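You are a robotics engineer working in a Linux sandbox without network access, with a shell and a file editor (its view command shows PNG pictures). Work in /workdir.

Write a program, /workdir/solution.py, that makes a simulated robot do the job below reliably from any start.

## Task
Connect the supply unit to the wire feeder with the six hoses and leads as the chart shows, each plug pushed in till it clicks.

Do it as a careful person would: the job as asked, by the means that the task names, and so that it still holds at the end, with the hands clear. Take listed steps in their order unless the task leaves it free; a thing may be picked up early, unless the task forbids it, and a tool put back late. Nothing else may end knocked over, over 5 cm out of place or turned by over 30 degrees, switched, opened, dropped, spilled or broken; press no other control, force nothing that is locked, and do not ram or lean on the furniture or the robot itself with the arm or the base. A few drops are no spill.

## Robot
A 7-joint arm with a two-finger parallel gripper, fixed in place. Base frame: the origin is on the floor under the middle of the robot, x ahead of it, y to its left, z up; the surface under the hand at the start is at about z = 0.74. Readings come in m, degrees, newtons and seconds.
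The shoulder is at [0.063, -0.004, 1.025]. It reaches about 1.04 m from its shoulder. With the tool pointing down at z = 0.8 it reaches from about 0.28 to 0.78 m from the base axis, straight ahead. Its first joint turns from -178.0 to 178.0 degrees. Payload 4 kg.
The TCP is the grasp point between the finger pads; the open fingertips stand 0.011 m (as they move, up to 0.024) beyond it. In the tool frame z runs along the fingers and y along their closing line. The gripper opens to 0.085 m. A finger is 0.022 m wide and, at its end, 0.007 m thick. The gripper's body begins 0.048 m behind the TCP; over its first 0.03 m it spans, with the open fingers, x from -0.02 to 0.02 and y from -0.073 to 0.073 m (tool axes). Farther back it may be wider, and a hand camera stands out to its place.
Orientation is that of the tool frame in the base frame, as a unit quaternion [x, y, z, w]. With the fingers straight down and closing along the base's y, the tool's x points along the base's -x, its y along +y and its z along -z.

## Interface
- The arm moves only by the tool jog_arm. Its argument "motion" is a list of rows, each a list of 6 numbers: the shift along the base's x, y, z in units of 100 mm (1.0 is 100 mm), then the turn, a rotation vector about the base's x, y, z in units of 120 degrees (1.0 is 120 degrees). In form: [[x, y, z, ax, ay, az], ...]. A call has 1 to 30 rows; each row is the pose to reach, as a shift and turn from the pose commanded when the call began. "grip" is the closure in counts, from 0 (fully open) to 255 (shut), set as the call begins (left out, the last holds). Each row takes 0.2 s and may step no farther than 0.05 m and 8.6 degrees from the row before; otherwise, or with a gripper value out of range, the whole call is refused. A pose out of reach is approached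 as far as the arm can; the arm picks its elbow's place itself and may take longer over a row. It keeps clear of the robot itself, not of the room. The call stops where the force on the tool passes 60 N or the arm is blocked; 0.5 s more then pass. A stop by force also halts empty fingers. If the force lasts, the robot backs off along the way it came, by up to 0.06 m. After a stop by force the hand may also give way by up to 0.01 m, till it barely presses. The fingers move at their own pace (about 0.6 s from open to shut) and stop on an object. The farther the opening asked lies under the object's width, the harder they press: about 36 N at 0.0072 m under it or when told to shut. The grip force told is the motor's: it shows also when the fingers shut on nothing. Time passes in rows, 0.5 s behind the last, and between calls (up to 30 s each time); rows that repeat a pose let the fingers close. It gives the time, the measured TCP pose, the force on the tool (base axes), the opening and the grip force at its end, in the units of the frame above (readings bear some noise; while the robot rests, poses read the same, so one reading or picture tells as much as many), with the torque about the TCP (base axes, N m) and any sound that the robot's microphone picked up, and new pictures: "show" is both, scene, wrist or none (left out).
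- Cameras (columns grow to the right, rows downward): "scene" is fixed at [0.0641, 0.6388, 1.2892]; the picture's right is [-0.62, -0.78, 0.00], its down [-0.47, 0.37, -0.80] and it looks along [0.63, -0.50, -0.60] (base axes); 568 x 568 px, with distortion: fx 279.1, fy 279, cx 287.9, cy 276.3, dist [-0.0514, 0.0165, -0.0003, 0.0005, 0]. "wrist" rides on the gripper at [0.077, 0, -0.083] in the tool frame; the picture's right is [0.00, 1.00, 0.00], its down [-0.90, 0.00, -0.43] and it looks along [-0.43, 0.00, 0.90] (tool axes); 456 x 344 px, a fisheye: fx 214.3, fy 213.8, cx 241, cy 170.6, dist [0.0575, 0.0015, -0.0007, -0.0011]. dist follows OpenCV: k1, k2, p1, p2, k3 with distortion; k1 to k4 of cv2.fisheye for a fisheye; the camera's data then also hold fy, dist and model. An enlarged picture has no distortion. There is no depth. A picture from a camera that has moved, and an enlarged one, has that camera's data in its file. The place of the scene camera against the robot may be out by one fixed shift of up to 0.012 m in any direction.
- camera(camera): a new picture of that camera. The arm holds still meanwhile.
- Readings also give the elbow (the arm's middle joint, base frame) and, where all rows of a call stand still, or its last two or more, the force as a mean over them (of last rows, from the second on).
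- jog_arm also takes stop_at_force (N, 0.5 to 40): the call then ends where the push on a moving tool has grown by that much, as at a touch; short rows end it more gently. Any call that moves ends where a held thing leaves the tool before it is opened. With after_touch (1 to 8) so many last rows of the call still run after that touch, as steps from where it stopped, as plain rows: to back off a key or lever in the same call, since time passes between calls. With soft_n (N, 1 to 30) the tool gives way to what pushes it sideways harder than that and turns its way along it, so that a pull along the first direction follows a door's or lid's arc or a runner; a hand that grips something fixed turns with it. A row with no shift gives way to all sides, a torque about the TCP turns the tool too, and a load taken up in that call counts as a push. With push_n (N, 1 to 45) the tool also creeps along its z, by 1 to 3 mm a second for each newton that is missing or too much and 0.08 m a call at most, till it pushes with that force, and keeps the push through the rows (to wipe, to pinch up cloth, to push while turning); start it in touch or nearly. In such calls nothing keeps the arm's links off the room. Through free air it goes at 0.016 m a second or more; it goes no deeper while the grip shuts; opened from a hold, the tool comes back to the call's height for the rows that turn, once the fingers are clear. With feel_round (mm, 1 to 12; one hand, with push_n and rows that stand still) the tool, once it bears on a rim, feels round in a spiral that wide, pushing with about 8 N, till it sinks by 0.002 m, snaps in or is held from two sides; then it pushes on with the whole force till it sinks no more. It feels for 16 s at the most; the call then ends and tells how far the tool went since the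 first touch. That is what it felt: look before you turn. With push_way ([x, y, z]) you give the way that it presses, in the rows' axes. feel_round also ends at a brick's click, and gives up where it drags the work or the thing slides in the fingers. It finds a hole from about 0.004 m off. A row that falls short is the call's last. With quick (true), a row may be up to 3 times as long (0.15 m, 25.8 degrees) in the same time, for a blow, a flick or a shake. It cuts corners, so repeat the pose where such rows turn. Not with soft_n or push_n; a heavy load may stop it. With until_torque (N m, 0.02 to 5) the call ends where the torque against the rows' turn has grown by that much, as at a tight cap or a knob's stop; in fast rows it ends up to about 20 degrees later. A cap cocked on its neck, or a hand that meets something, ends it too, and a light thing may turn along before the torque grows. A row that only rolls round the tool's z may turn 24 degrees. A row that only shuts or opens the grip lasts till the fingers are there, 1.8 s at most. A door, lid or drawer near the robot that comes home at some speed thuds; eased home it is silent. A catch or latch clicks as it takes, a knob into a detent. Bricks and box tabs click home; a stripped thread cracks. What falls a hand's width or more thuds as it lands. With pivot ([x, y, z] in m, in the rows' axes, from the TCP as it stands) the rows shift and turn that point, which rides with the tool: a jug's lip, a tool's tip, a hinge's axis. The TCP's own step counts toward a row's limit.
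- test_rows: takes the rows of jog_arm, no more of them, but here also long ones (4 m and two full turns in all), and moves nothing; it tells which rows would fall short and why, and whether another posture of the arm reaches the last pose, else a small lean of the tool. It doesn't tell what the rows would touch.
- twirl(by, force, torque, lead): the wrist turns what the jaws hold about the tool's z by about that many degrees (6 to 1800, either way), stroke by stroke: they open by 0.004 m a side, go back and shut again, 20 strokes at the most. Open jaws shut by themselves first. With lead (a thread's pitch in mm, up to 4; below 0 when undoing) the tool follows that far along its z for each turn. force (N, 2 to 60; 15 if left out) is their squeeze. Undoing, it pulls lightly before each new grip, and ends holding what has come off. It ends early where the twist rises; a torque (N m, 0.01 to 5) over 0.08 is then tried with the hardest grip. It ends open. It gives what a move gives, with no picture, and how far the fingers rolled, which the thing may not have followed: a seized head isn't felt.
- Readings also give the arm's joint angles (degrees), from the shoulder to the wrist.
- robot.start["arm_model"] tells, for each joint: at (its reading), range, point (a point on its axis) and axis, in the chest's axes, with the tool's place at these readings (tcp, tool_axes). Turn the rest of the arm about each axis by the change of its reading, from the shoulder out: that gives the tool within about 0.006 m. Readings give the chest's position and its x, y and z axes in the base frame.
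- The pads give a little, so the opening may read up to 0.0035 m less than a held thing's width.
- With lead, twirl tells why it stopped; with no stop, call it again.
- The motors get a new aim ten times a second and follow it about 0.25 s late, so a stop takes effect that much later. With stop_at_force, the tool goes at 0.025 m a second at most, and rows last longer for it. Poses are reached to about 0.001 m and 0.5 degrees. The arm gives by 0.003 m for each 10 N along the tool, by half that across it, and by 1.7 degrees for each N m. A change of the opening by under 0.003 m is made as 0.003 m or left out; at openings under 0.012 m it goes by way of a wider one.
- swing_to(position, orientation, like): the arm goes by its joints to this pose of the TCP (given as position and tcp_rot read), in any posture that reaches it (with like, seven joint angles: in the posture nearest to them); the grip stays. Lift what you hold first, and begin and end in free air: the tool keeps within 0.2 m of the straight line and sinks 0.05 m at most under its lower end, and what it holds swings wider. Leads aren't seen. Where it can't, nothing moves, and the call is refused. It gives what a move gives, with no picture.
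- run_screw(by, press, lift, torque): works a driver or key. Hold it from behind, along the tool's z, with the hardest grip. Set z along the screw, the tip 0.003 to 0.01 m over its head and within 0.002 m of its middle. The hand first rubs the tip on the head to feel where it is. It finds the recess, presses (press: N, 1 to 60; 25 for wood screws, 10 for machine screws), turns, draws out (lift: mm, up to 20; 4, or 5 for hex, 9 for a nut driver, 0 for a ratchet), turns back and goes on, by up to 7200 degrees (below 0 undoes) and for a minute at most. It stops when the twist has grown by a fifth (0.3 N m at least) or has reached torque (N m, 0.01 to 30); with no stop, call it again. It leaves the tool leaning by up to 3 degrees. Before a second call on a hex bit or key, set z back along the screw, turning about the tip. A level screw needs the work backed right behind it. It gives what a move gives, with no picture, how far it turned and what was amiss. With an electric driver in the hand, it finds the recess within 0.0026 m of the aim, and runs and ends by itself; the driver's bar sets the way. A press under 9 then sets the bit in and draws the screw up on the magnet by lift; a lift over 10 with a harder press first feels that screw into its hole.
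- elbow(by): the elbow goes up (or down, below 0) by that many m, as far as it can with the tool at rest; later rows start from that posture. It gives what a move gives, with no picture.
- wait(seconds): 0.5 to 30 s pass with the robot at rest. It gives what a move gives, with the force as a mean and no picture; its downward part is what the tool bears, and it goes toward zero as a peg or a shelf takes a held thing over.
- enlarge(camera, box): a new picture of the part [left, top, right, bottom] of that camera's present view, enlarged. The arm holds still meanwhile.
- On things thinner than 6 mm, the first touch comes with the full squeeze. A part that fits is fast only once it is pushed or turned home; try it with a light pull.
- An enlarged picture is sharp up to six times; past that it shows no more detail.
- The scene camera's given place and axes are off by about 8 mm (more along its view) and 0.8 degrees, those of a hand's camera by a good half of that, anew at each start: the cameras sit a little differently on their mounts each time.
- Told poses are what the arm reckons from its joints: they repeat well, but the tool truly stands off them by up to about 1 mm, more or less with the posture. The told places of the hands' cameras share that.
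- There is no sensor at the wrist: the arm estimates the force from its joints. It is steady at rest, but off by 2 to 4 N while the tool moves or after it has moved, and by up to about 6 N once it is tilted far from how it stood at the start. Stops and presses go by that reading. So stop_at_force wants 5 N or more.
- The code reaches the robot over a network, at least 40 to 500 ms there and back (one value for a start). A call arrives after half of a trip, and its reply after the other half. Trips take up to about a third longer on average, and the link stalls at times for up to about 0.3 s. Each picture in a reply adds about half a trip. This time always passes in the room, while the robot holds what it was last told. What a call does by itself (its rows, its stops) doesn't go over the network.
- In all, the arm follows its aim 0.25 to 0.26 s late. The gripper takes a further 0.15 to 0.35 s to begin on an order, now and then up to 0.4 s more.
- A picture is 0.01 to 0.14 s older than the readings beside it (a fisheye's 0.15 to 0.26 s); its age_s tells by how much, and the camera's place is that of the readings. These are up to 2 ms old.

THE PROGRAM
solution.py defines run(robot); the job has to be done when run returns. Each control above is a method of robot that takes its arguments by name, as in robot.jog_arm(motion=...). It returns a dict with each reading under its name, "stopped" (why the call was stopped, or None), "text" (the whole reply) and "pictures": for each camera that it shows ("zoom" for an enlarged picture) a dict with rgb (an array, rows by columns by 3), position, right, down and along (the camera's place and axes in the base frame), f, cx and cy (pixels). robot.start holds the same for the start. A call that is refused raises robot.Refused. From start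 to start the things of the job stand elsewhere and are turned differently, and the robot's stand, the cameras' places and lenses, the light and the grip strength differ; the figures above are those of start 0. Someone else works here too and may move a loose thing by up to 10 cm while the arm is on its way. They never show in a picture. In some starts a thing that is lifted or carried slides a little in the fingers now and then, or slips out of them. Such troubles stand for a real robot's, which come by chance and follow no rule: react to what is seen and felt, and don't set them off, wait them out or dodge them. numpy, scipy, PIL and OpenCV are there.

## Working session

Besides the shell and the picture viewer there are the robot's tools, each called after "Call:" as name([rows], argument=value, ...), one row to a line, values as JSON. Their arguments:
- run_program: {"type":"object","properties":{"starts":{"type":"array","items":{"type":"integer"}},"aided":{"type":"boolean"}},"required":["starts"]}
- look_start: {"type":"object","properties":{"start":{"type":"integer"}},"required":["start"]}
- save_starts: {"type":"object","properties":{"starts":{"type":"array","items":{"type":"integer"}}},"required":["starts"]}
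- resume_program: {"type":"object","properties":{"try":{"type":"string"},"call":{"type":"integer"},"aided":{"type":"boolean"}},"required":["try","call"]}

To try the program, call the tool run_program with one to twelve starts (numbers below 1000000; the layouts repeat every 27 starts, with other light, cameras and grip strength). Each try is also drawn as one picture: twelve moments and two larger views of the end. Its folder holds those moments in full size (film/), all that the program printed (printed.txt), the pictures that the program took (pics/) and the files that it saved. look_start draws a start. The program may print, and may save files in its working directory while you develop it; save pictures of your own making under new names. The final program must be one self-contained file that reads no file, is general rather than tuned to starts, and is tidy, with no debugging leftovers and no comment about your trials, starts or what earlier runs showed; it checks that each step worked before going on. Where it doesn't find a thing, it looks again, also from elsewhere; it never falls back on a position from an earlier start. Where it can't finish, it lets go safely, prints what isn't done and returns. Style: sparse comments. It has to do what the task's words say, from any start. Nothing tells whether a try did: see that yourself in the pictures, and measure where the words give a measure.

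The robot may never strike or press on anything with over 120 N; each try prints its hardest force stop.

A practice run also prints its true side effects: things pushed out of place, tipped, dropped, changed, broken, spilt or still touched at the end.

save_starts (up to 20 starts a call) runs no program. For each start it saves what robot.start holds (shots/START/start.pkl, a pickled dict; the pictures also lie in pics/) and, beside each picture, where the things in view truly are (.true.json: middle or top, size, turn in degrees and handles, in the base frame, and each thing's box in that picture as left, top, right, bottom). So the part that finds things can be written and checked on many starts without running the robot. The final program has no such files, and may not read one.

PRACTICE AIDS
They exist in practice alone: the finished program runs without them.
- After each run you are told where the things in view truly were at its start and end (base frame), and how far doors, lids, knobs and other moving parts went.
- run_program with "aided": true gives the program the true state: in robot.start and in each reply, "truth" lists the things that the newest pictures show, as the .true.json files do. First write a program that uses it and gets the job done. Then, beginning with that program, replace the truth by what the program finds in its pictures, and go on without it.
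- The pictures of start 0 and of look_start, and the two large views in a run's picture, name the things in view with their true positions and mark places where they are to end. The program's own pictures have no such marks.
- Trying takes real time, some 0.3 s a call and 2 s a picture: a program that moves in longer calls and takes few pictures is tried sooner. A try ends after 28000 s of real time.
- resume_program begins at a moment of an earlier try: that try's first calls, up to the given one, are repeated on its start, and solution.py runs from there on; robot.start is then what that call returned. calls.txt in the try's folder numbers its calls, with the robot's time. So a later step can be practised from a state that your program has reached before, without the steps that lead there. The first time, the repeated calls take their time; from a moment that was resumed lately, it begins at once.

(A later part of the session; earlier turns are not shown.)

```bash
cd /workdir && cat src/f_grasp.py src/d_plugs.py
```

```text
# ---------------------------------------------------------------- choosing a grasp

FIRM_DEPTH, SHALLOW_DEPTH, FULL_DEPTH = 0.0018, 0.0028, 0.0055
ROLLS = (0, -6, 6, -12, 12, -17, 17, -21, 21, -25, 25, -29, 29, -34, 34)
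CABLE_ROLLS = (0, -6, 6, -12, 12, -20, 20)
CABLE_HOLDS = ((0.0, 0, 0.02), (0.6, 0, 0.014), (0.7, -25, 0.025), (0.7, 25, 0.025))  # cost, skew, opening
CABLE_WIDTH = 0.0075


def opening_for(width):
    return max(width + (0.007 if width > 0.015 else 0.005), 0.0125)


@cache
def finger_prints(opening):
    """Rows of points under each fingertip, in the tool's axes."""
    points = grid(np.zeros(3), level(90), level(0), opening / 2 + np.linspace(-0.001, 0.008, 5),
                  np.linspace(-0.012, 0.012, 9))
    return np.array([points, points * [1, -1, 1]])


@cache
def hand_points(opening):
    """Points on the outside of the hand, the wrist and its cameras, in the tool frame."""
    half = opening / 2
    behind = np.array([0, 8, 12, 25, 38, 44, 51, 65, 80, 94, 110, 125]) / 1000
    wide = np.interp(behind, [0, 0.008, 0.012, 0.038, 0.044, 0.051, 0.094],
                     [half + 0.007, half + 0.008, half + 0.013, half + 0.019, half + 0.031, half + 0.034, 0.068])
    thick = np.interp(behind, [0.038, 0.044], [0.0115, 0.0195])
    slices = [(0, x, y, finger_reach(opening) - z) for x, y, z in zip(thick, wide, behind)]
    slices += [(0.08, 0.025, 0.022, z) for z in (-0.068, -0.09, -0.115)] + [(0.068, 0.018, 0.048, -0.14)]
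    rim = [(a, b) for a, b in product(np.linspace(-1, 1, 9), repeat=2) if max(abs(a), abs(b)) == 1]
    points = [[middle + a * x, b * y, z] for middle, x, y, z in slices for a, b in rim]
    points += [0.045 * level(a) + z * UP for a in range(0, 360, 15) for z in (-0.09, -0.115, -0.145)]
    return np.array(points)


@dataclass
class Grasp:
    point: np.ndarray
    rot: Rotation
    width: float  # of what is to lie between the fingers
    opening: float
    depth: float  # of the fingertips past the point
    seats: bool
    cost: float

    down = property(lambda self: self.rot.apply(UP))
    position = property(lambda self: self.point + (self.depth - finger_reach(self.opening)) * self.down)
    firm = property(lambda self: self.seats and self.depth > FIRM_DEPTH)

    def raised(self, by):
        return replace(self, depth=self.depth - by)


class Scene:
    """What the hand has to keep clear of, and the grasps that have failed in it."""

    def __init__(self, bench, filled, failed):
        self.bench, self.failed = bench, failed
        self.blocks = [[[u - UNIT_LENGTH / 2, -UNIT_DEPTH, -1], [u + UNIT_LENGTH / 2, 0, UNIT_HEIGHT]]
                       for u in (bench.place(panel.middle)[0] for panel in bench.units)]
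        for socket in filled:
            u = bench.place(socket)[0]
            self.blocks.append([[u - 0.01, 0, SOCKET_HEIGHT - 0.01], [u + 0.01, 0.06, SOCKET_HEIGHT + 0.01]])
        self.blocks = np.array(self.blocks)

    def room(self, position, rot, opening):
        """The least distance between the hand and a unit or a seated plug."""
        points = self.bench.place(position + rot.apply(hand_points(opening)))[:, None]
        points = points[points[:, 0, 1] < 0.09]
        return np.maximum(self.blocks[:, 0] - points, points - self.blocks[:, 1]).max(2).min(initial=0.03)

    def seating(self, held, socket, room=0.003):
        """The tool's rotation for pushing a held plug home, or None where the hand can't get there."""
        tilt = np.degrees(np.arctan2(held.axis[2], -held.axis[0]))
        panel, best, least = socket.panel, None, np.inf
        for roll in sorted(range(-24, 25, 3), key=abs):
            rot = attitude(panel.heading, tilt, roll)
            rot = Rotation.from_rotvec(np.cross(rot.apply(held.axis), panel.ahead)) * rot
            home = socket.point - rot.apply(held.along(BODY_LENGTH / 2))
            margin = min(reach_margin(home + 0.014 * panel.ahead, rot), 0.035)
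            cost = abs(roll) - 1000 * margin
            if cost < least and margin > 0.004 and self.room(home, rot, 2 * held.radius) > room:
                best, least = rot, cost
        return best

    def plug_grasp(self, plug, plan, others, socket=None, like=None):
        """The best way to take a plug by its body or else its pin, or None; a firm one will do for the socket."""
        clutter = (1 - plan.maps["table"]) * (plug.distance(plan.points) > plug.radius + 1.5 * plan.cell)
        pitch = np.degrees(np.arcsin(plug.axis[2]))
        holds = []
        for along, tilt in product((-0.004, -0.009, -0.014, 0.001, 0.008, 0.015), (5, 10, 16, 24, 0, -8)):
            axis = np.array([-np.cos(np.radians(tilt)), 0, np.sin(np.radians(tilt))])
            held = Plug(plug.colour, (finger_reach(0.02) - 0.005) * UP - along * axis, axis)
            seats = socket is not None and tilt < 20 and self.seating(held, socket) is not None
            holds.append((0.04 * abs(tilt - 5 * seats) + 70 * abs(along + 0.004), along, tilt, 2 * plug.radius, seats))
        holds += [(1.8 + 150 * out, BODY_LENGTH / 2 + 0.0135 + out, 0, 2 * plug.size[1], False) for out in (0, 0.003)]
        options = []
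        for (cost, along, tilt, width, seats), turn, roll in product(holds, (0, 180), ROLLS):
            if abs(wrap(plug.heading + turn - self.bench.heading)) < 150 and (like is None or width == like.width):
                angles = np.array([plug.heading + turn, tilt + (-pitch if turn else pitch), roll])
                cost += 0.03 * abs(roll) + turn / 600
                cost += 0 if like is None else 0.05 * abs(wrap(angles - angles_of(like.rot))).sum()
                options.append((cost, plug.along(along), angles, width, opening_for(width), seats and not turn))
        return self.best(options, plan, clutter, others, 3.0 * (socket is not None), -0.002)

    def cable_grasp(self, stretches, end, plan, plugs, colour):
        """The best way to take a lead by its cable, near to one end, or None."""
        options = []
        for point, axis in stretches:
            distance = np.linalg.norm((point - end)[:2])
            point = np.r_[point[:2], self.bench.table + np.interp(distance, [0.04, 0.08], [0.007, 0.004])]
            for way, (extra, skew, opening), tilt, roll in product((1, -1), CABLE_HOLDS, (0, 10), CABLE_ROLLS):
                heading = heading_of(way * axis) + skew
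                if abs(wrap(heading - self.bench.heading)) < 130:
                    cost = 10 * distance + extra + 0.03 * tilt + 0.04 * abs(roll)
                    options.append((cost, point, [heading, tilt, roll], CABLE_WIDTH, opening, False))
        return self.best(options, plan, 1.5 * plan.clutter(colour), plugs, 0.0, 0.0005)

    def best(self, options, plan, clutter, plugs, weakness, least_depth):
        """Lowers the fingers as far past each point as the bench and the leads on it allow."""
        layers = np.dstack([clutter, sum((plug.covers(plan.points) for plug in plugs), np.zeros_like(clutter))])
        best = None
        options.sort(key=lambda option: option[0] + weakness * (not option[-1]))
        for cost, point, angles, width, opening, seats in options:
            if best and best.cost <= cost + weakness * (not seats):
                break
            rot = attitude(*angles)
            axes = rot.as_matrix()
            under = plan.at(layers, point + finger_prints(opening) @ axes.T).mean(2)
            crowded, blocked = under[..., 0].max(), under[..., 1].mean(1).max()
            lowest = point[2] - self.bench.table - abs(axes[2, :2]) @ [0.011, opening / 2 + 0.007]
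            clearance, deepest = (0.0048, SHALLOW_DEPTH) if crowded > 0.18 else (0.0006, FULL_DEPTH)
            depth = min((lowest - clearance) / -axes[2, 2], deepest)
            if depth < least_depth or blocked > 0.04:
                continue
            grasp = Grasp(point, rot, width, opening, depth, seats, cost + 400 * (FULL_DEPTH - depth) + crowded)
            grasp.cost += weakness * (not grasp.firm) + 1.5 * flip_risk(grasp.position, rot) + sum(
                1.5 * ramp(np.linalg.norm(other.point - point) + 0.04 * (other.rot.inv() * rot).magnitude(), 0.03, 0)
                for other in self.failed)
            if ((best is None or grasp.cost < best.cost) and reach_margin(grasp.position, rot) > 0.006
                    and reach_margin(grasp.position - 0.04 * grasp.down, rot) > 0.002
                    and self.room(grasp.position, rot, opening) > 0.003):
                best = grasp
        return best


# ---------------------------------------------------------------- finding plugs

BODY_LENGTH, BOOT_LENGTH = 0.034, 0.014
SIZES = {"black": (0.011, 0.00595, 0.016), "grey": (0.009, 0.0047, 0.011), "yellow": (0.009, 0.00215, 0.014)}
HUES = {"red": (-2, 0.8), "blue": (127, 0.66), "green": (214, 0.7), "yellow": (280, 1.1), "brass": (292, 0.36)}


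@dataclass
class Plug:
    colour: str
    middle: np.ndarray  # of the body
    axis: np.ndarray  # toward the pin
    score: float = 0.0

    size = property(lambda self: SIZES.get(self.colour, (0.009, 0.00355, 0.014)))
    radius = property(lambda self: self.size[0])
    heading = property(lambda self: heading_of(self.axis))
    tip = property(lambda self: self.along(BODY_LENGTH / 2 + self.size[2]))

    def along(self, distance):
        return self.middle + distance * self.axis

    def in_tool(self, position, rot):
        return Plug(self.colour, rot.inv().apply(self.middle - position), rot.inv().apply(self.axis), self.score)

    def in_room(self, position, rot):
        return Plug(self.colour, position + rot.apply(self.middle), rot.apply(self.axis), self.score)

    def distance(self, points):
        """From the stretch between boot and pin, seen from above."""
        along = np.clip((points - self.middle) @ self.axis, -0.025, 0.024)
        return np.linalg.norm((points - self.middle - along[..., None] * self.axis)[..., :2], axis=-1)

    def covers(self, points):
        """Whether a finger coming down on each point would land on the plug."""
        radius, pin, length = self.size
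        half, offset = BODY_LENGTH / 2, points - self.middle
        across = np.interp(offset @ level(self.heading),
                           [-half - BOOT_LENGTH, -half - 0.002, -half, half + 0.001, half + 0.002, half + length],
                           [0.004, 0.006, radius + 0.001, radius + 0.001, pin - 0.001, pin - 0.001], left=0, right=0)
        return abs(offset @ level(self.heading + 90)) < across


def materials(rgb):
    """How much each pixel of a balanced picture looks like each material, from 0 to 1."""
    r, g, b = np.log(rgb + 0.03).transpose(2, 0, 1)
    hue, depth, light = np.degrees(np.arctan2(b - g, r - g)), np.hypot(r - g, b - g), rgb.mean(2)
    maps = {name: ramp(depth, 0.25 * usual, 0.7 * usual) * ramp(abs(wrap(hue - middle)), 35, 18)
            for name, (middle, usual) in HUES.items()}
    plain = ramp(depth, 0.35, 0.2)
    maps["black"] = plain * ramp(light, 0.54, 0.38)
    maps["grey"] = plain * ramp(b - r, 0.018, 0.048) * ramp(light, 0.3, 0.45) * ramp(light, 0.98, 0.86)
    maps["greyish"] = plain * ramp(b - r, 0.008, 0.03) * ramp(light, 0.3, 0.38) * ramp(light, 0.92, 0.8)
    maps["deep black"] = plain * ramp(light, 0.4, 0.32)
    maps["table"] = ramp(depth, 0.25, 0.15) * ramp(light, 0.36, 0.46) * (1 - maps["grey"])
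    return {name: value.astype(np.float32) for name, value in maps.items()}


def flattened(rgb, reach):
    """Divides a picture by the colour of the bench top round each pixel."""
    light = rgb.mean(2)
    bare = ramp(np.ptp(rgb, axis=2) / (light + 0.03), 0.09, 0.04) * ramp(light, 0.45, 0.6)
    bare = np.float32(bare * ramp(light / (ndimage.grey_closing(light, size=int(reach)) + 0.01), 0.85, 0.95))
    weight, total = (cv2.GaussianBlur(image, (0, 0), reach / 2) for image in (bare, rgb * bare[..., None]))
    return rgb * (weight[..., None] + 0.01) / (total + 0.01)


class Plan:
    """A view from above of part of the bench, put together from pictures."""

    def __init__(self, bench, pictures, lefts, outs, cell=0.002):
        self.cell = cell
        self.points = grid(bench.point(0, 0, 0.009), -bench.ahead, -bench.left,
                           np.arange(*outs, cell), np.arange(-lefts[1], -lefts[0], cell))
        self.down, self.right = -bench.ahead, -bench.left
        self.rgb = np.zeros(self.points.shape, np.float32)
        best = np.zeros(self.points.shape[:2])
        for picture in pictures:
            rays = self.points - picture.position
            sharpness = picture.focal[0] * abs(rays[..., 2]) / (rays ** 2).sum(-1)
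            better = picture.sees(self.points) & ~bench.hides(self.points, picture.position) & (sharpness > best)
            blur = max(0.4 * cell * sharpness[better].mean(), 0.5) if better.any() else 0.5
            self.rgb[better] = picture.sample(self.points, cv2.GaussianBlur(picture.tones, (0, 0), blur))[better]
            best[better] = sharpness[better]
        self.seen = best > 0
        self.maps = {name: value * self.seen for name, value in materials(flattened(self.rgb, 0.04 / cell)).items()}
        self.maps["unseen"] = np.float32(~self.seen)

    def at(self, image, points):
        offset = (np.asarray(points) - self.points[0, 0]) / self.cell
        pixels = np.stack([offset @ self.right, offset @ self.down], -1)
        values = lookup(np.asarray(image, np.float32), pixels.reshape(-1, pixels.shape[-2], 2))
        return values.reshape(pixels.shape[:-1] + image.shape[2:])

    def likeness(self, plug, crossing, middles, axes):
        """How well a plug would fit at each of these places and directions."""
        radius, pin, length = plug.size
        sides = np.cross(UP, axes)

        def mean(image, along, across):
            along, across = (x.ravel()[:, None] for x in np.meshgrid(along, across))
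            return self.at(image, middles[:, None] + along * axes[:, None] + across * sides[:, None]).mean(1)

        half = BODY_LENGTH / 2
        inside = np.linspace(-1, 1, 9) * (half - 0.003), np.linspace(-1, 1, 5) * (radius - 0.003)
        body = mean(self.maps[plug.colour], *inside) / (1 - 0.5 * np.minimum(mean(crossing, *inside), 0.5))
        same = self.maps[plug.colour] + self.maps["unseen"]
        beside = [mean(same, np.linspace(-1, 1, 5) * half, [way * (radius + 0.004)]) for way in (-1, 1)]
        boot = mean(self.maps["black"], -half - np.array([0.004, 0.007, 0.01]), [-0.002, 0, 0.002])
        brass = mean(self.maps["brass"], half + np.linspace(0.004, length - 0.002, 4), np.linspace(-0.7, 0.7, 4) * pin)
        past = mean(self.maps[plug.colour], [half + 0.004], np.array([-1, 1]) * (radius - 0.001))
        stray = (mean(self.maps["brass"], half + np.array([0.005, length]), np.array([-1, 1]) * (pin + 0.005))
                 + mean(self.maps["brass"], [half + length + 0.005], [-0.003, 0.003]) / 2)
        clear = (1 - 0.8 * np.minimum(*beside)) * (1 - 0.2 * np.maximum(*beside)) * (1 - 0.4 * past) / (1 + stray)
        return body ** 2 * (0.25 + 0.75 * boot) * np.interp(brass, [0, 0.4, 1], [0.2, 0.85, 1]) * clear

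    def plugs(self, colour, least=0.25):
        """Plugs of this colour, the clearest first."""
        model = Plug(colour, np.zeros(3), level(0))
        crossing = self.others(colour) * (1 - self.maps[colour])
        thick = cv2.GaussianBlur(self.maps[colour], (0, 0), 0.005 / self.cell)
        compact = thick - 0.7 * cv2.GaussianBlur(self.maps[colour], (0, 0), 0.016 / self.cell)
        peaks = (thick > 0.45) & (compact >= cv2.dilate(compact, np.ones((5, 5))))
        order = np.argsort(-compact[peaks])[:40]
        found = []
        for middle in self.points[peaks][order]:
            heading = 0.0
            for turns, along, across in ((np.arange(0, 360, 15), np.arange(-4, 5) * 0.003, [-0.003, 0, 0.003]),
                                         (np.arange(-4, 5) * 3, np.arange(-2, 3) * 0.001, np.arange(-2, 3) * 0.001)):
                turns, along, across = (x.ravel() for x in np.meshgrid(turns + heading, along, across))
                axes = Rotation.from_euler("z", turns, degrees=True).apply(level(0))
                middles = middle + along[:, None] * axes + across[:, None] * np.cross(UP, axes)
                scores = self.likeness(model, crossing, middles, axes)
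                middle, heading = middles[scores.argmax()], turns[scores.argmax()]
            found.append(Plug(colour, middle, level(heading), float(scores.max())))
        found.sort(key=lambda plug: -plug.score)
        kept = []
        for plug in found:
            if plug.score > least and all(np.linalg.norm(plug.middle - other.middle) > 0.018 for other in kept):
                kept.append(plug)
        return kept

    def plug_near(self, plug, within, least):
        return next((found for found in self.plugs(plug.colour, least)
                     if np.linalg.norm((found.middle - plug.middle)[:2]) < within), None)

    def widened(self, image, by):
        return cv2.dilate(np.float32(image), np.ones((3, 3)), iterations=round(by / self.cell))

    def others(self, colour):
        return np.max([self.maps[name.replace("black", "deep black")] for name in COLOURS if name != colour], axis=0)

    def lead(self, colour):
        """Where the lead of this colour shows; the thin grey one is told from the fringes of the others."""
        if colour != "grey":
            return self.maps[colour] * (1 - self.maps["table"])
        return self.maps["greyish"] * (1 - self.widened(self.others(colour) > 0.6, 2 * self.cell))

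    def clutter(self, but):
        """What lies on the bench, leaving out the lead of one colour."""
        return (1 - self.maps["table"]) * (1 - self.widened(self.lead(but) > 0.5, 2 * self.cell))

    def stretches(self, colour, plugs):
        """Points along the lead of this colour, each with the lead's direction there."""
        image = self.lead(colour) * (1 - self.widened(self.maps["unseen"], 0.004))
        for plug in plugs:
            image = image * (plug.distance(self.points) > plug.radius + 0.002)
        points = self.points[image > 0.5]
        points = points[::len(points) // 3000 + 1]
        if not len(points):
            return []
        image = cv2.GaussianBlur(image, (0, 0), 0.0015 / self.cell)
        axes = [level(heading) for heading in range(0, 180, 6)]
        scores = []
        for axis in axes:
            lines = [self.at(image, points[:, None] + np.linspace(-0.014, 0.014, 9)[:, None] * axis
                             + across * np.cross(UP, axis)).mean(1) for across in (-0.008, 0, 0.008)]
            scores.append(lines[1] - np.maximum(lines[0], lines[2]))
        scores, found = np.array(scores), []
        for k in np.argsort(-scores.max(0)):
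            if scores[:, k].max() > 0.4 and all(np.linalg.norm(points[k] - other) > 0.009 for other, _ in found):
                found.append((points[k], axes[scores[:, k].argmax()]))
        return found

    def front_edge(self, bench):
        """How far out from the panels the bench ends."""
        light = self.rgb.mean(2)
        step = abs(light[4:] - light[:-4]) * (self.seen[4:] & self.seen[:-4])
        outs = bench.place(self.points[2:-2, 0])[:, 1]
        strength = np.percentile(step, 55, axis=1) * (outs > 0.3)
        return outs[strength.argmax()]
```

```bash
cd /workdir && python3 - <<'E'
import cv2
im=cv2.imread('runs/022_start33/d415_plan.jpg'); print(im.shape)
im2=cv2.imread('runs/022_start33/d449_plan.jpg')
import numpy as np
cv2.imwrite('v/a.png',np.vstack([im,im2]))
E
ls runs/022_start33/pics | sed -n '1,400p' | grep -E "^(41[0-9]|42[0-9]|43[0-9])" 
```

```text
(405, 900, 3)
417_zoom.json
417_zoom.png
420_zoom.json
420_zoom.png
422_zoom.json
422_zoom.png
424_zoom.json
424_zoom.png
426_zoom.json
426_zoom.png
428_zoom.json
428_zoom.png
430_zoom.json
430_zoom.png
435_zoom.json
435_zoom.png
437_zoom.json
437_zoom.png
```

View /workdir/v/a.png

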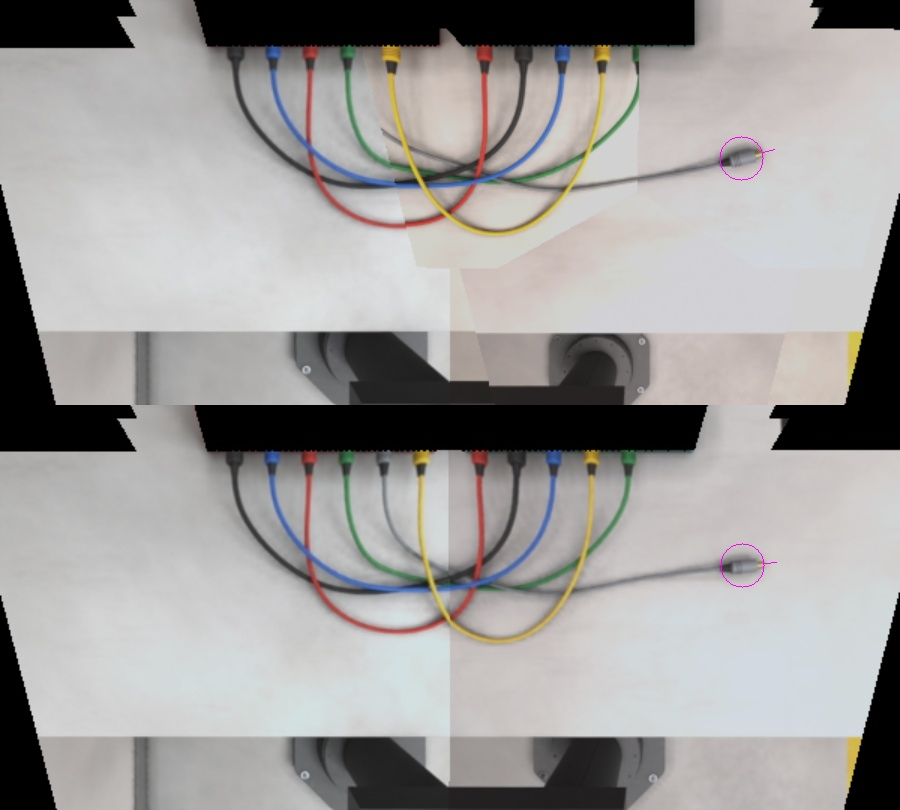

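```bash
cd /workdir && cat src/a_base.py dev.py dry.py
```

```text
"""Connects the supply unit to the wire feeder with the six leads, as the chart behind them shows.

The wrist camera is calibrated on the sockets and reads the chart. Each plug is then found, taken by
its body, measured in the fingers, lined up with its socket and pushed until it is heard to click.
"""
from dataclasses import dataclass, replace
from functools import cache
from itertools import product

import cv2
import numpy as np
from scipy import ndimage
from scipy.optimize import least_squares, linear_sum_assignment
from scipy.spatial.transform import Rotation

UP = np.array([0.0, 0.0, 1.0])
DOWN = Rotation.from_quat([0, 1, 0, 0])
TABLE_ABOUT = 0.74
SHOULDER = np.array([0.063, -0.004, 1.025])
UPPER_ARM, FOREARM, WRIST_BEHIND = 0.4208, 0.3143, 0.3095
CAMERA_ON_TOOL = np.array([0.077, 0.0, -0.083])
FULL_OPENING = 0.0852

PITCH = 0.046
RING_RADIUS = 0.014
SOCKET_HEIGHT = 0.044
UNIT_LENGTH, UNIT_DEPTH, UNIT_HEIGHT = 0.31, 0.12, 0.12


class Trouble(Exception):
    """A step did not work."""


def unit(v):
    return v / np.linalg.norm(v, axis=-1, keepdims=True)


def level(heading):
    return np.array([np.cos(np.radians(heading)), np.sin(np.radians(heading)), 0.0])


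def ring_round(point, radius):
    return [point + radius * level(heading) for heading in range(0, 360, 45)]


def heading_of(v):
    return np.degrees(np.arctan2(v[1], v[0]))


def wrap(angle):
    return (angle + 180.0) % 360.0 - 180.0


def ramp(x, low, high):
    return np.clip((x - low) / (high - low), 0, 1)


def attitude(heading, tilt=0.0, roll=0.0):
    """Fingers down, pointing by tilt toward the heading and by roll to its left; the camera is behind."""
    return Rotation.from_euler("ZXY", [heading, roll, -tilt], degrees=True) * DOWN


def angles_of(rot):
    return (rot * DOWN.inv()).as_euler("ZXY", degrees=True)[[0, 2, 1]] * [1, -1, 1]


def reach_margin(position, rot):
    span = np.linalg.norm(position - rot.apply([0, 0, WRIST_BEHIND]) - SHOULDER, axis=-1)
    return np.minimum(span - 0.25, 0.728 - span)


def flip_risk(position, rot):
    """From 0 to 1; the wrist may flip over where the tool comes into line with the forearm."""
    wrist = position - rot.apply([0, 0, WRIST_BEHIND]) - SHOULDER
    span = np.linalg.norm(wrist, axis=-1)
    forearm = np.arccos(np.clip((span ** 2 + FOREARM ** 2 - UPPER_ARM ** 2) / (2 * span * FOREARM), -1, 1))
    return ramp(np.degrees(np.arccos((rot.apply(UP) * unit(wrist)).sum(-1)) - forearm), 5, -10)


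class Picture:
    def __init__(self, data, mount=np.zeros(6), hand=None):
        self.data = data
        self.hand = hand
        self.rgb = np.asarray(data["rgb"], np.float32)
        self.tones = balanced(self.rgb)
        self.focal = np.array([data["f"], data.get("fy") or data["f"]])
        self.centre = np.array([data["cx"], data["cy"]])
        self.model = data.get("model")
        u, _, v = np.linalg.svd(np.array([data["right"], data["down"], data["along"]], float))
        self.told_axes = u @ v
        self.remount(mount)

    def remount(self, mount):
        self.position = np.asarray(self.data["position"]) + mount[:3] @ self.told_axes
        self.axes = Rotation.from_rotvec(mount[3:]).as_matrix().T @ self.told_axes

    def fisheye_gain(self, angle):
        return np.polyval(np.r_[np.asarray(self.data["dist"])[::-1], 1.0], angle ** 2)

    def project(self, points):
        c = (np.asarray(points) - self.position) @ self.axes.T
        xy, depth = c[..., :2], c[..., 2:]
        off = np.linalg.norm(xy, axis=-1, keepdims=True) + 1e-12
        angle = np.arctan2(off, depth)
        if self.model == "fisheye":
            xy = xy / off * angle * self.fisheye_gain(angle)
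        else:
            xy = xy / np.maximum(depth, 1e-6)
            if self.model:
                square = (xy ** 2).sum(-1, keepdims=True)
                xy = xy * (1 + self.data["dist"][0] * square + self.data["dist"][1] * square ** 2)
        return np.where(angle < 1.02, xy * self.focal + self.centre, -100.0)

    def rays(self, pixels):
        xy = (np.asarray(pixels, float) - self.centre) / self.focal
        off = np.linalg.norm(xy, axis=-1, keepdims=True) + 1e-12
        angle = np.arctan(off)
        if self.model == "fisheye":
            for _ in range(8):
                angle = off / self.fisheye_gain(angle)
        return np.concatenate([xy / off * np.sin(angle), np.cos(angle)], -1) @ self.axes

    def on_plane(self, pixels, point, normal=UP):
        rays = self.rays(pixels)
        return self.position + rays * ((point - self.position) @ normal / (rays @ normal))[..., None]

    def sees(self, points, margin=0.004):
        pixels = self.project(points)
        inside = ((pixels >= 0) & (pixels <= np.array(self.rgb.shape[1::-1]) - 1)).all(-1)
        return inside if self.hand is None else inside & ~self.behind_hand(points, margin)

    def behind_hand(self, points, margin):
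        position, rot, opening = self.hand
        camera = (self.position - position) @ rot.as_matrix()
        rays = (points - self.position) @ rot.as_matrix()
        hidden = np.zeros(rays.shape[:-1], bool)
        for x in (0.011, 0.0, -0.011):
            share = (x - camera[0]) / np.minimum(rays[..., 0], -1e-6)
            y, z = abs(camera[1] + share * rays[..., 1]), camera[2] + share * rays[..., 2]
            links = np.interp(z, [-0.04, -0.015], [0.6 * max(opening / 2 - 0.015, 0), 0])
            finger = (y > opening / 2 - margin - links) & (z < finger_reach(opening) + margin)
            hidden |= (share < 1) & (finger | (z < -0.04))
        return hidden

    def sample(self, points, image=None):
        """Colours at a two-dimensional array of points; zero outside the picture."""
        return lookup(self.rgb if image is None else image, self.project(points))


def lookup(image, pixels):
    pixels = pixels.astype(np.float32)
    return cv2.remap(image, pixels[..., 0], pixels[..., 1], cv2.INTER_LINEAR)


def grid(origin, down, right, rows, columns):
    return origin + np.asarray(rows)[:, None, None] * down + np.asarray(columns)[None, :, None] * right


def blobs(mask, least=1):
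    """The connected parts of a mask as arrays of (column, row), largest first."""
    labels, _ = ndimage.label(mask, np.ones((3, 3)))
    found = [np.argwhere(labels[box] == k + 1)[:, ::-1] + [box[1].start, box[0].start]
             for k, box in enumerate(ndimage.find_objects(labels))]
    return sorted((b for b in found if len(b) >= least), key=len, reverse=True)


def balanced(rgb):
    """Divides a picture by the colour of the bright, plain surfaces that fill most of it."""
    pixels = rgb.reshape(-1, 3)[::7]
    light = pixels.sum(1)
    low, high = np.percentile(light, [65, 92])
    return np.float32((rgb + 3) / (np.median(pixels[(light >= low) & (light <= high)], axis=0) + 3))


def finger_reach(opening):
    """How far the fingertips stand beyond the TCP."""
    return np.interp(opening, [0, 0.02, 0.04, 0.06, 0.085], [0.024, 0.0235, 0.022, 0.0185, 0.011])


class Arm:
    def __init__(self, robot):
        self.robot = robot
        self.mount = np.zeros(6)
        self.forward = 0.0
        self.clicks = 0
        self.reply = robot.start
        self.resync()

    position = property(lambda self: np.array(self.reply["position"], float))
    rot = property(lambda self: Rotation.from_quat(self.reply["tcp_rot"]))
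    force = property(lambda self: np.array(self.reply["contact_force"], float))
    opening = property(lambda self: self.reply["grip_width"])
    hand = property(lambda self: (self.position, self.rot, self.opening))
    wrist_back = property(lambda self: self.reply["joint angles"][5] < 0)

    def resync(self):
        """Counts further moves from where the tool is; for a hand that bears no load."""
        self.aim, self.aim_rot = self.position, self.rot

    def jog(self, poses, **options):
        rows = [np.r_[(p - self.aim) * 10, (r * self.aim_rot.inv()).as_rotvec(degrees=True) / 120].tolist()
                for p, r in poses]
        self.reply = self.robot.jog_arm(motion=rows, **options)
        self.aim, self.aim_rot = poses[-1]
        heard = [line for line in self.reply["text"].splitlines() if line.startswith("heard")]
        self.clicks += any("snap" in line or "click" in line for line in heard)
        if self.reply["stopped"] or "out of reach" in self.reply["text"]:
            self.resync()
            return False
        return True

    def angles(self, rot):
        """Headings are counted so that the hand never turns through the way back to the robot."""
        angles = angles_of(rot)
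        angles[0] = self.forward + wrap(angles[0] - self.forward)
        return angles

    def travel(self, stops, step=0.045, settle=1, **options):
        """Goes through a list of (position, rotation); tells whether it got there."""
        poses, here, turned = [], self.aim, self.angles(self.aim_rot)
        for position, rot in stops:
            angles = self.angles(rot)
            count = int(max(np.linalg.norm(position - here) / step, np.linalg.norm(angles - turned) / 7.0)) + 1
            poses += [(here + (position - here) * t, attitude(*(turned + (angles - turned) * t)))
                      for t in np.arange(1, count + 1) / count]
            here, turned = position, angles
        for first in range(0, len(poses), 22):
            part = poses[first:first + 22]
            if not self.jog(part + part[-1:] * (settle if first + 22 >= len(poses) else 0), **options):
                return False
        return True

    def move(self, position, rot=None, **options):
        return self.travel([(np.asarray(position, float), self.aim_rot if rot is None else rot)], **options)

    def shift(self, by, **options):
        return self.move(self.aim + by, **options)

    def grip(self, opening):
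        self.jog([(self.aim, self.aim_rot)], grip=grip_counts(opening))

    def turn_wrist_over(self):
        """With the sixth joint bent backward the last joint is in mid range when the camera faces ahead."""
        places = [SHOULDER + out * level(self.forward + aside) + rise * UP
                  for out, aside, rise in ((0.36, 12, 0.08), (0.4, 0, 0.14), (0.34, 24, 0.18))]
        if self.aim[2] < SHOULDER[2] - 0.03:
            self.move(places[0], attitude(self.forward - 90 * np.sign(self.reply["joint angles"][6])))
        for place, twist in product(places, (150.0, -150.0)):
            like = [float(heading_of(place - SHOULDER)) + twist / 6, 20.0, twist / 5, 85.0, twist, -75.0, 0.0]
            try:
                self.reply = self.robot.swing_to(position=place.tolist(), like=like,
                                                 orientation=attitude(self.forward).as_quat().tolist())
            except self.robot.Refused:
                continue
            self.resync()
            if self.wrist_back:
                return

    def visit(self, *stops, **options):
        """Takes the empty hand through free air, and once more if the wrist has flipped on the way."""
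        self.travel(stops, **options)
        if not self.wrist_back:
            DEV.say("WRIST FLIPPED", self.reply["joint angles"])  #dev
            self.turn_wrist_over()
            self.move(*stops[-1], **options)

    def picture(self, camera="wrist"):
        data = self.robot.camera(camera=camera)["pictures"][camera]
        return Picture(data, self.mount, self.hand) if camera == "wrist" else Picture(data)

    def wrist_view(self):
        """Where the wrist camera is now, without taking a picture."""
        start = self.robot.start
        data = dict(start["pictures"]["wrist"])
        turn = self.rot * Rotation.from_quat(start["tcp_rot"]).inv()
        data.update({name: turn.apply(data[name]) for name in ("right", "down", "along")})
        data["position"] = self.position + turn.apply(np.subtract(data["position"], start["position"]))
        return Picture(data, self.mount)

    def close_up(self, points):
        """An enlarged wrist picture round these points."""
        view = self.wrist_view()
        size = np.array(view.rgb.shape[1::-1])
        pixels = view.project(np.reshape(points, (-1, 3)))
        half = np.clip(np.ptp(pixels, axis=0).max() / 2, 40, size.min() / 2)
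        middle = np.clip((pixels.min(0) + pixels.max(0)) / 2, half, size - half)
        box = [int(round(x)) for x in np.r_[middle - half, middle + half]]
        return Picture(self.robot.enlarge(camera="wrist", box=box)["pictures"]["zoom"], self.mount, self.hand)


def grip_counts(opening):
    return int(np.clip(round(255 * (1 - opening / FULL_OPENING)), 0, 255))


def camera_at(place, rot):
    """The tool pose that puts the wrist camera at this place."""
    return place - rot.apply(CAMERA_ON_TOOL), rot


def viewpoint(target, distance, heading, tilt=0.0, ahead=0.0):
    """A pose in reach from which the camera sees the target this many degrees ahead of the fingers' direction."""
    sight = np.array([-np.sin(np.radians(ahead)), 0, np.cos(np.radians(ahead))])
    leans = sorted(((a, b) for a in range(-28, 29, 4) for b in range(-36, 37, 4)), key=lambda lean: np.hypot(*lean))
    rots = [attitude(heading, tilt + more, roll) for more, roll in leans]
    poses = [camera_at(target - distance * rot.apply(sight), rot) for rot in rots]
    return max(poses, key=lambda pose: min(reach_margin(*pose), 0.02))
import pickle, gzip, glob, sys, importlib, numpy as np, cv2, json
from mont import mont
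np.set_printoptions(precision=4,suppress=True,linewidth=170)
def load(*parts):
    ns={}
    src=''.join(open(f'/workdir/src/{p}.py').read() for p in parts)
    open('/workdir/_mod.py','w').write(src)
    sys.modules.pop('_mod',None); import _mod; return _mod
def rec(d): return pickle.load(gzip.open(f'/workdir/runs/{d}/rec.pkz'))
class Replay:
    class Refused(Exception): pass
    def __init__(s,d): s.start,s.log=rec(d); s.i=0
    def __getattr__(s,name):
        def g(**kw):
            n,k,o=s.log[s.i]
            if name=='swing_to' and n!=name: raise s.Refused()
            assert n==name,(s.i,n,name); s.i+=1; return o
        return g
def bgr(a): return np.clip(a,0,255).astype(np.uint8)[...,::-1].copy()
DATA=sorted(glob.glob('/workdir/runs/*/data.pkl'))
def data(M,f):
    d=pickle.load(open(f,'rb')); d['bench']=M.Bench([M.Unit(*u) for u in d['units']]); d['n']=int(f.split('start')[1].split('/')[0]); return d
def truth(n):
    return [t for t in json.load(open(f'/workdir/shots/{n%27}/pics/000_scene.true.json'))['things']]
PARTS=('a_base','b_units','c_chart','d_plugs','e_fit')
def draw(M,plug,p,scale=1,gain=200):
    im=cv2.resize(bgr(p.tones*gain),None,fx=scale,fy=scale,interpolation=cv2.INTER_CUBIC)
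    pts,n,parts=M.outline(plug,p)
    px=p.project(plug.middle+pts@M.frame_of(plug.axis))
    for q,k,m in zip(px,parts,n):
        c=tuple(int(round(x)) for x in (q+.5)*scale-.5)
        cv2.circle(im,c,1,[(255,255,0),(255,0,255),(0,255,0)][k],-1)
    return im
import re
ALL=PARTS+('f_grasp','s_survey','g_job')
def setup(M,run):
    """bench, mount, picture getter from a dev run"""
    st,log=rec(run); txt=open(f'/workdir/runs/{run}/log.txt').read()
    l=[x for x in txt.splitlines() if 'calibrated' in x][0]
    mount=np.array([float(x) for x in l.split('[')[1].split(']')[0].split()])
    units=eval(l[l.index('[Unit'):],dict(Unit=M.Unit,array=np.array,np=np))
    def pic(i):
        o=log[i-1][2]; j=i-1
        while 'grip_width' not in log[j][2] or log[j][0] in('enlarge','camera'): j-=1
        r=log[j][2]
        return M.Picture(list(o['pictures'].values())[0],mount,(np.array(r['position']),M.Rotation.from_quat(r['tcp_rot']),r['grip_width']))
    return M.Bench(units),pic,log
from dev import *
import time
class D:
    def __getattr__(s,n): return (lambda *a: print('   ',*[np.round(x,3) if isinstance(x,(np.ndarray,float)) else x for x in a])) if n=='say' else (lambda *a,**k: None)
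M=load(*ALL); M.DEV=D()
WIR=dict(black=(0,1),blue=(1,2),red=(2,0),green=(3,4),grey=(4,5),yellow=(5,3))
def job_at(run,i):
    b,pic,log=setup(M,run); job=M.Job(None,b,WIR)
    cur=None
    for l in open(f'runs/{run}/log.txt'):
        if int(l.split()[0])>i: break
        if '=== connect' in l: cur=l.split('connect ')[1].strip()
        if 'snap' in l and cur:
            for s in job.sockets:
                if str(s)==cur: s.filled=True
    job.sort_out([pic(i-2),pic(i)]); return job
def job_data(n):
    d=[data(M,f) for f in DATA if f.endswith(f'start{n}/data.pkl')][0]; job=M.Job(None,d['bench'],WIR)
    job.sort_out([M.Picture(d[k],d['mount']) for k in ('Lz','Rz')]); job.edge=0.377; return job
def show(job,label):
    pl=job.plan; im=bgr(pl.rgb*210)
    px=lambda q:(int((q-pl.points[0,0])@pl.right/pl.cell),int((q-pl.points[0,0])@pl.down/pl.cell))
    def lay(socket,grasp,plug,least=False):
        pos,rot=job.free_place(socket,grasp,plug,least)
        q=plug.in_tool(grasp.position,grasp.rot).in_room(pos,rot)
        cv2.circle(im,px(grasp.point),4,(255,0,255),1); cv2.arrowedLine(im,px(q.along(-.03)),px(q.along(.03)),(255,0,255),2)
        print('    grasp',np.round(M.angles_of(grasp.rot)),round(grasp.depth*1000,1),"width",grasp.width)
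    class A: position=np.zeros(3); rot=M.Rotation.identity()
    job.arm=A(); job.lay_down=lay; job.take_cable=lambda c,g,e:g
    job.take_plug=lambda s,to_seat:(job.plugs[s],job.scene.plug_grasp(job.plugs[s],pl,job.plugs_but(s)))
    t=time.time(); s,act,tg=job.next_step(); print(label,act.__name__,tg,'%.1fs'%(time.time()-t))
    if act.__name__=='free':
        try: act(tg)
        except M.Trouble as e: print('   ',e)
    print('    %.1fs'%(time.time()-t))
    return im[10:260,50:550]
if __name__=='__main__':
    ims=[];lab=[]
    for a in sys.argv[1:]:
        job=job_at(a.split(':')[0],int(a.split(':')[1])) if ':' in a else job_data(int(a))
        ims.append(show(job,a)); lab.append(a[-10:])
    mont(ims,'v/a.png',3,0.9,lab)
```

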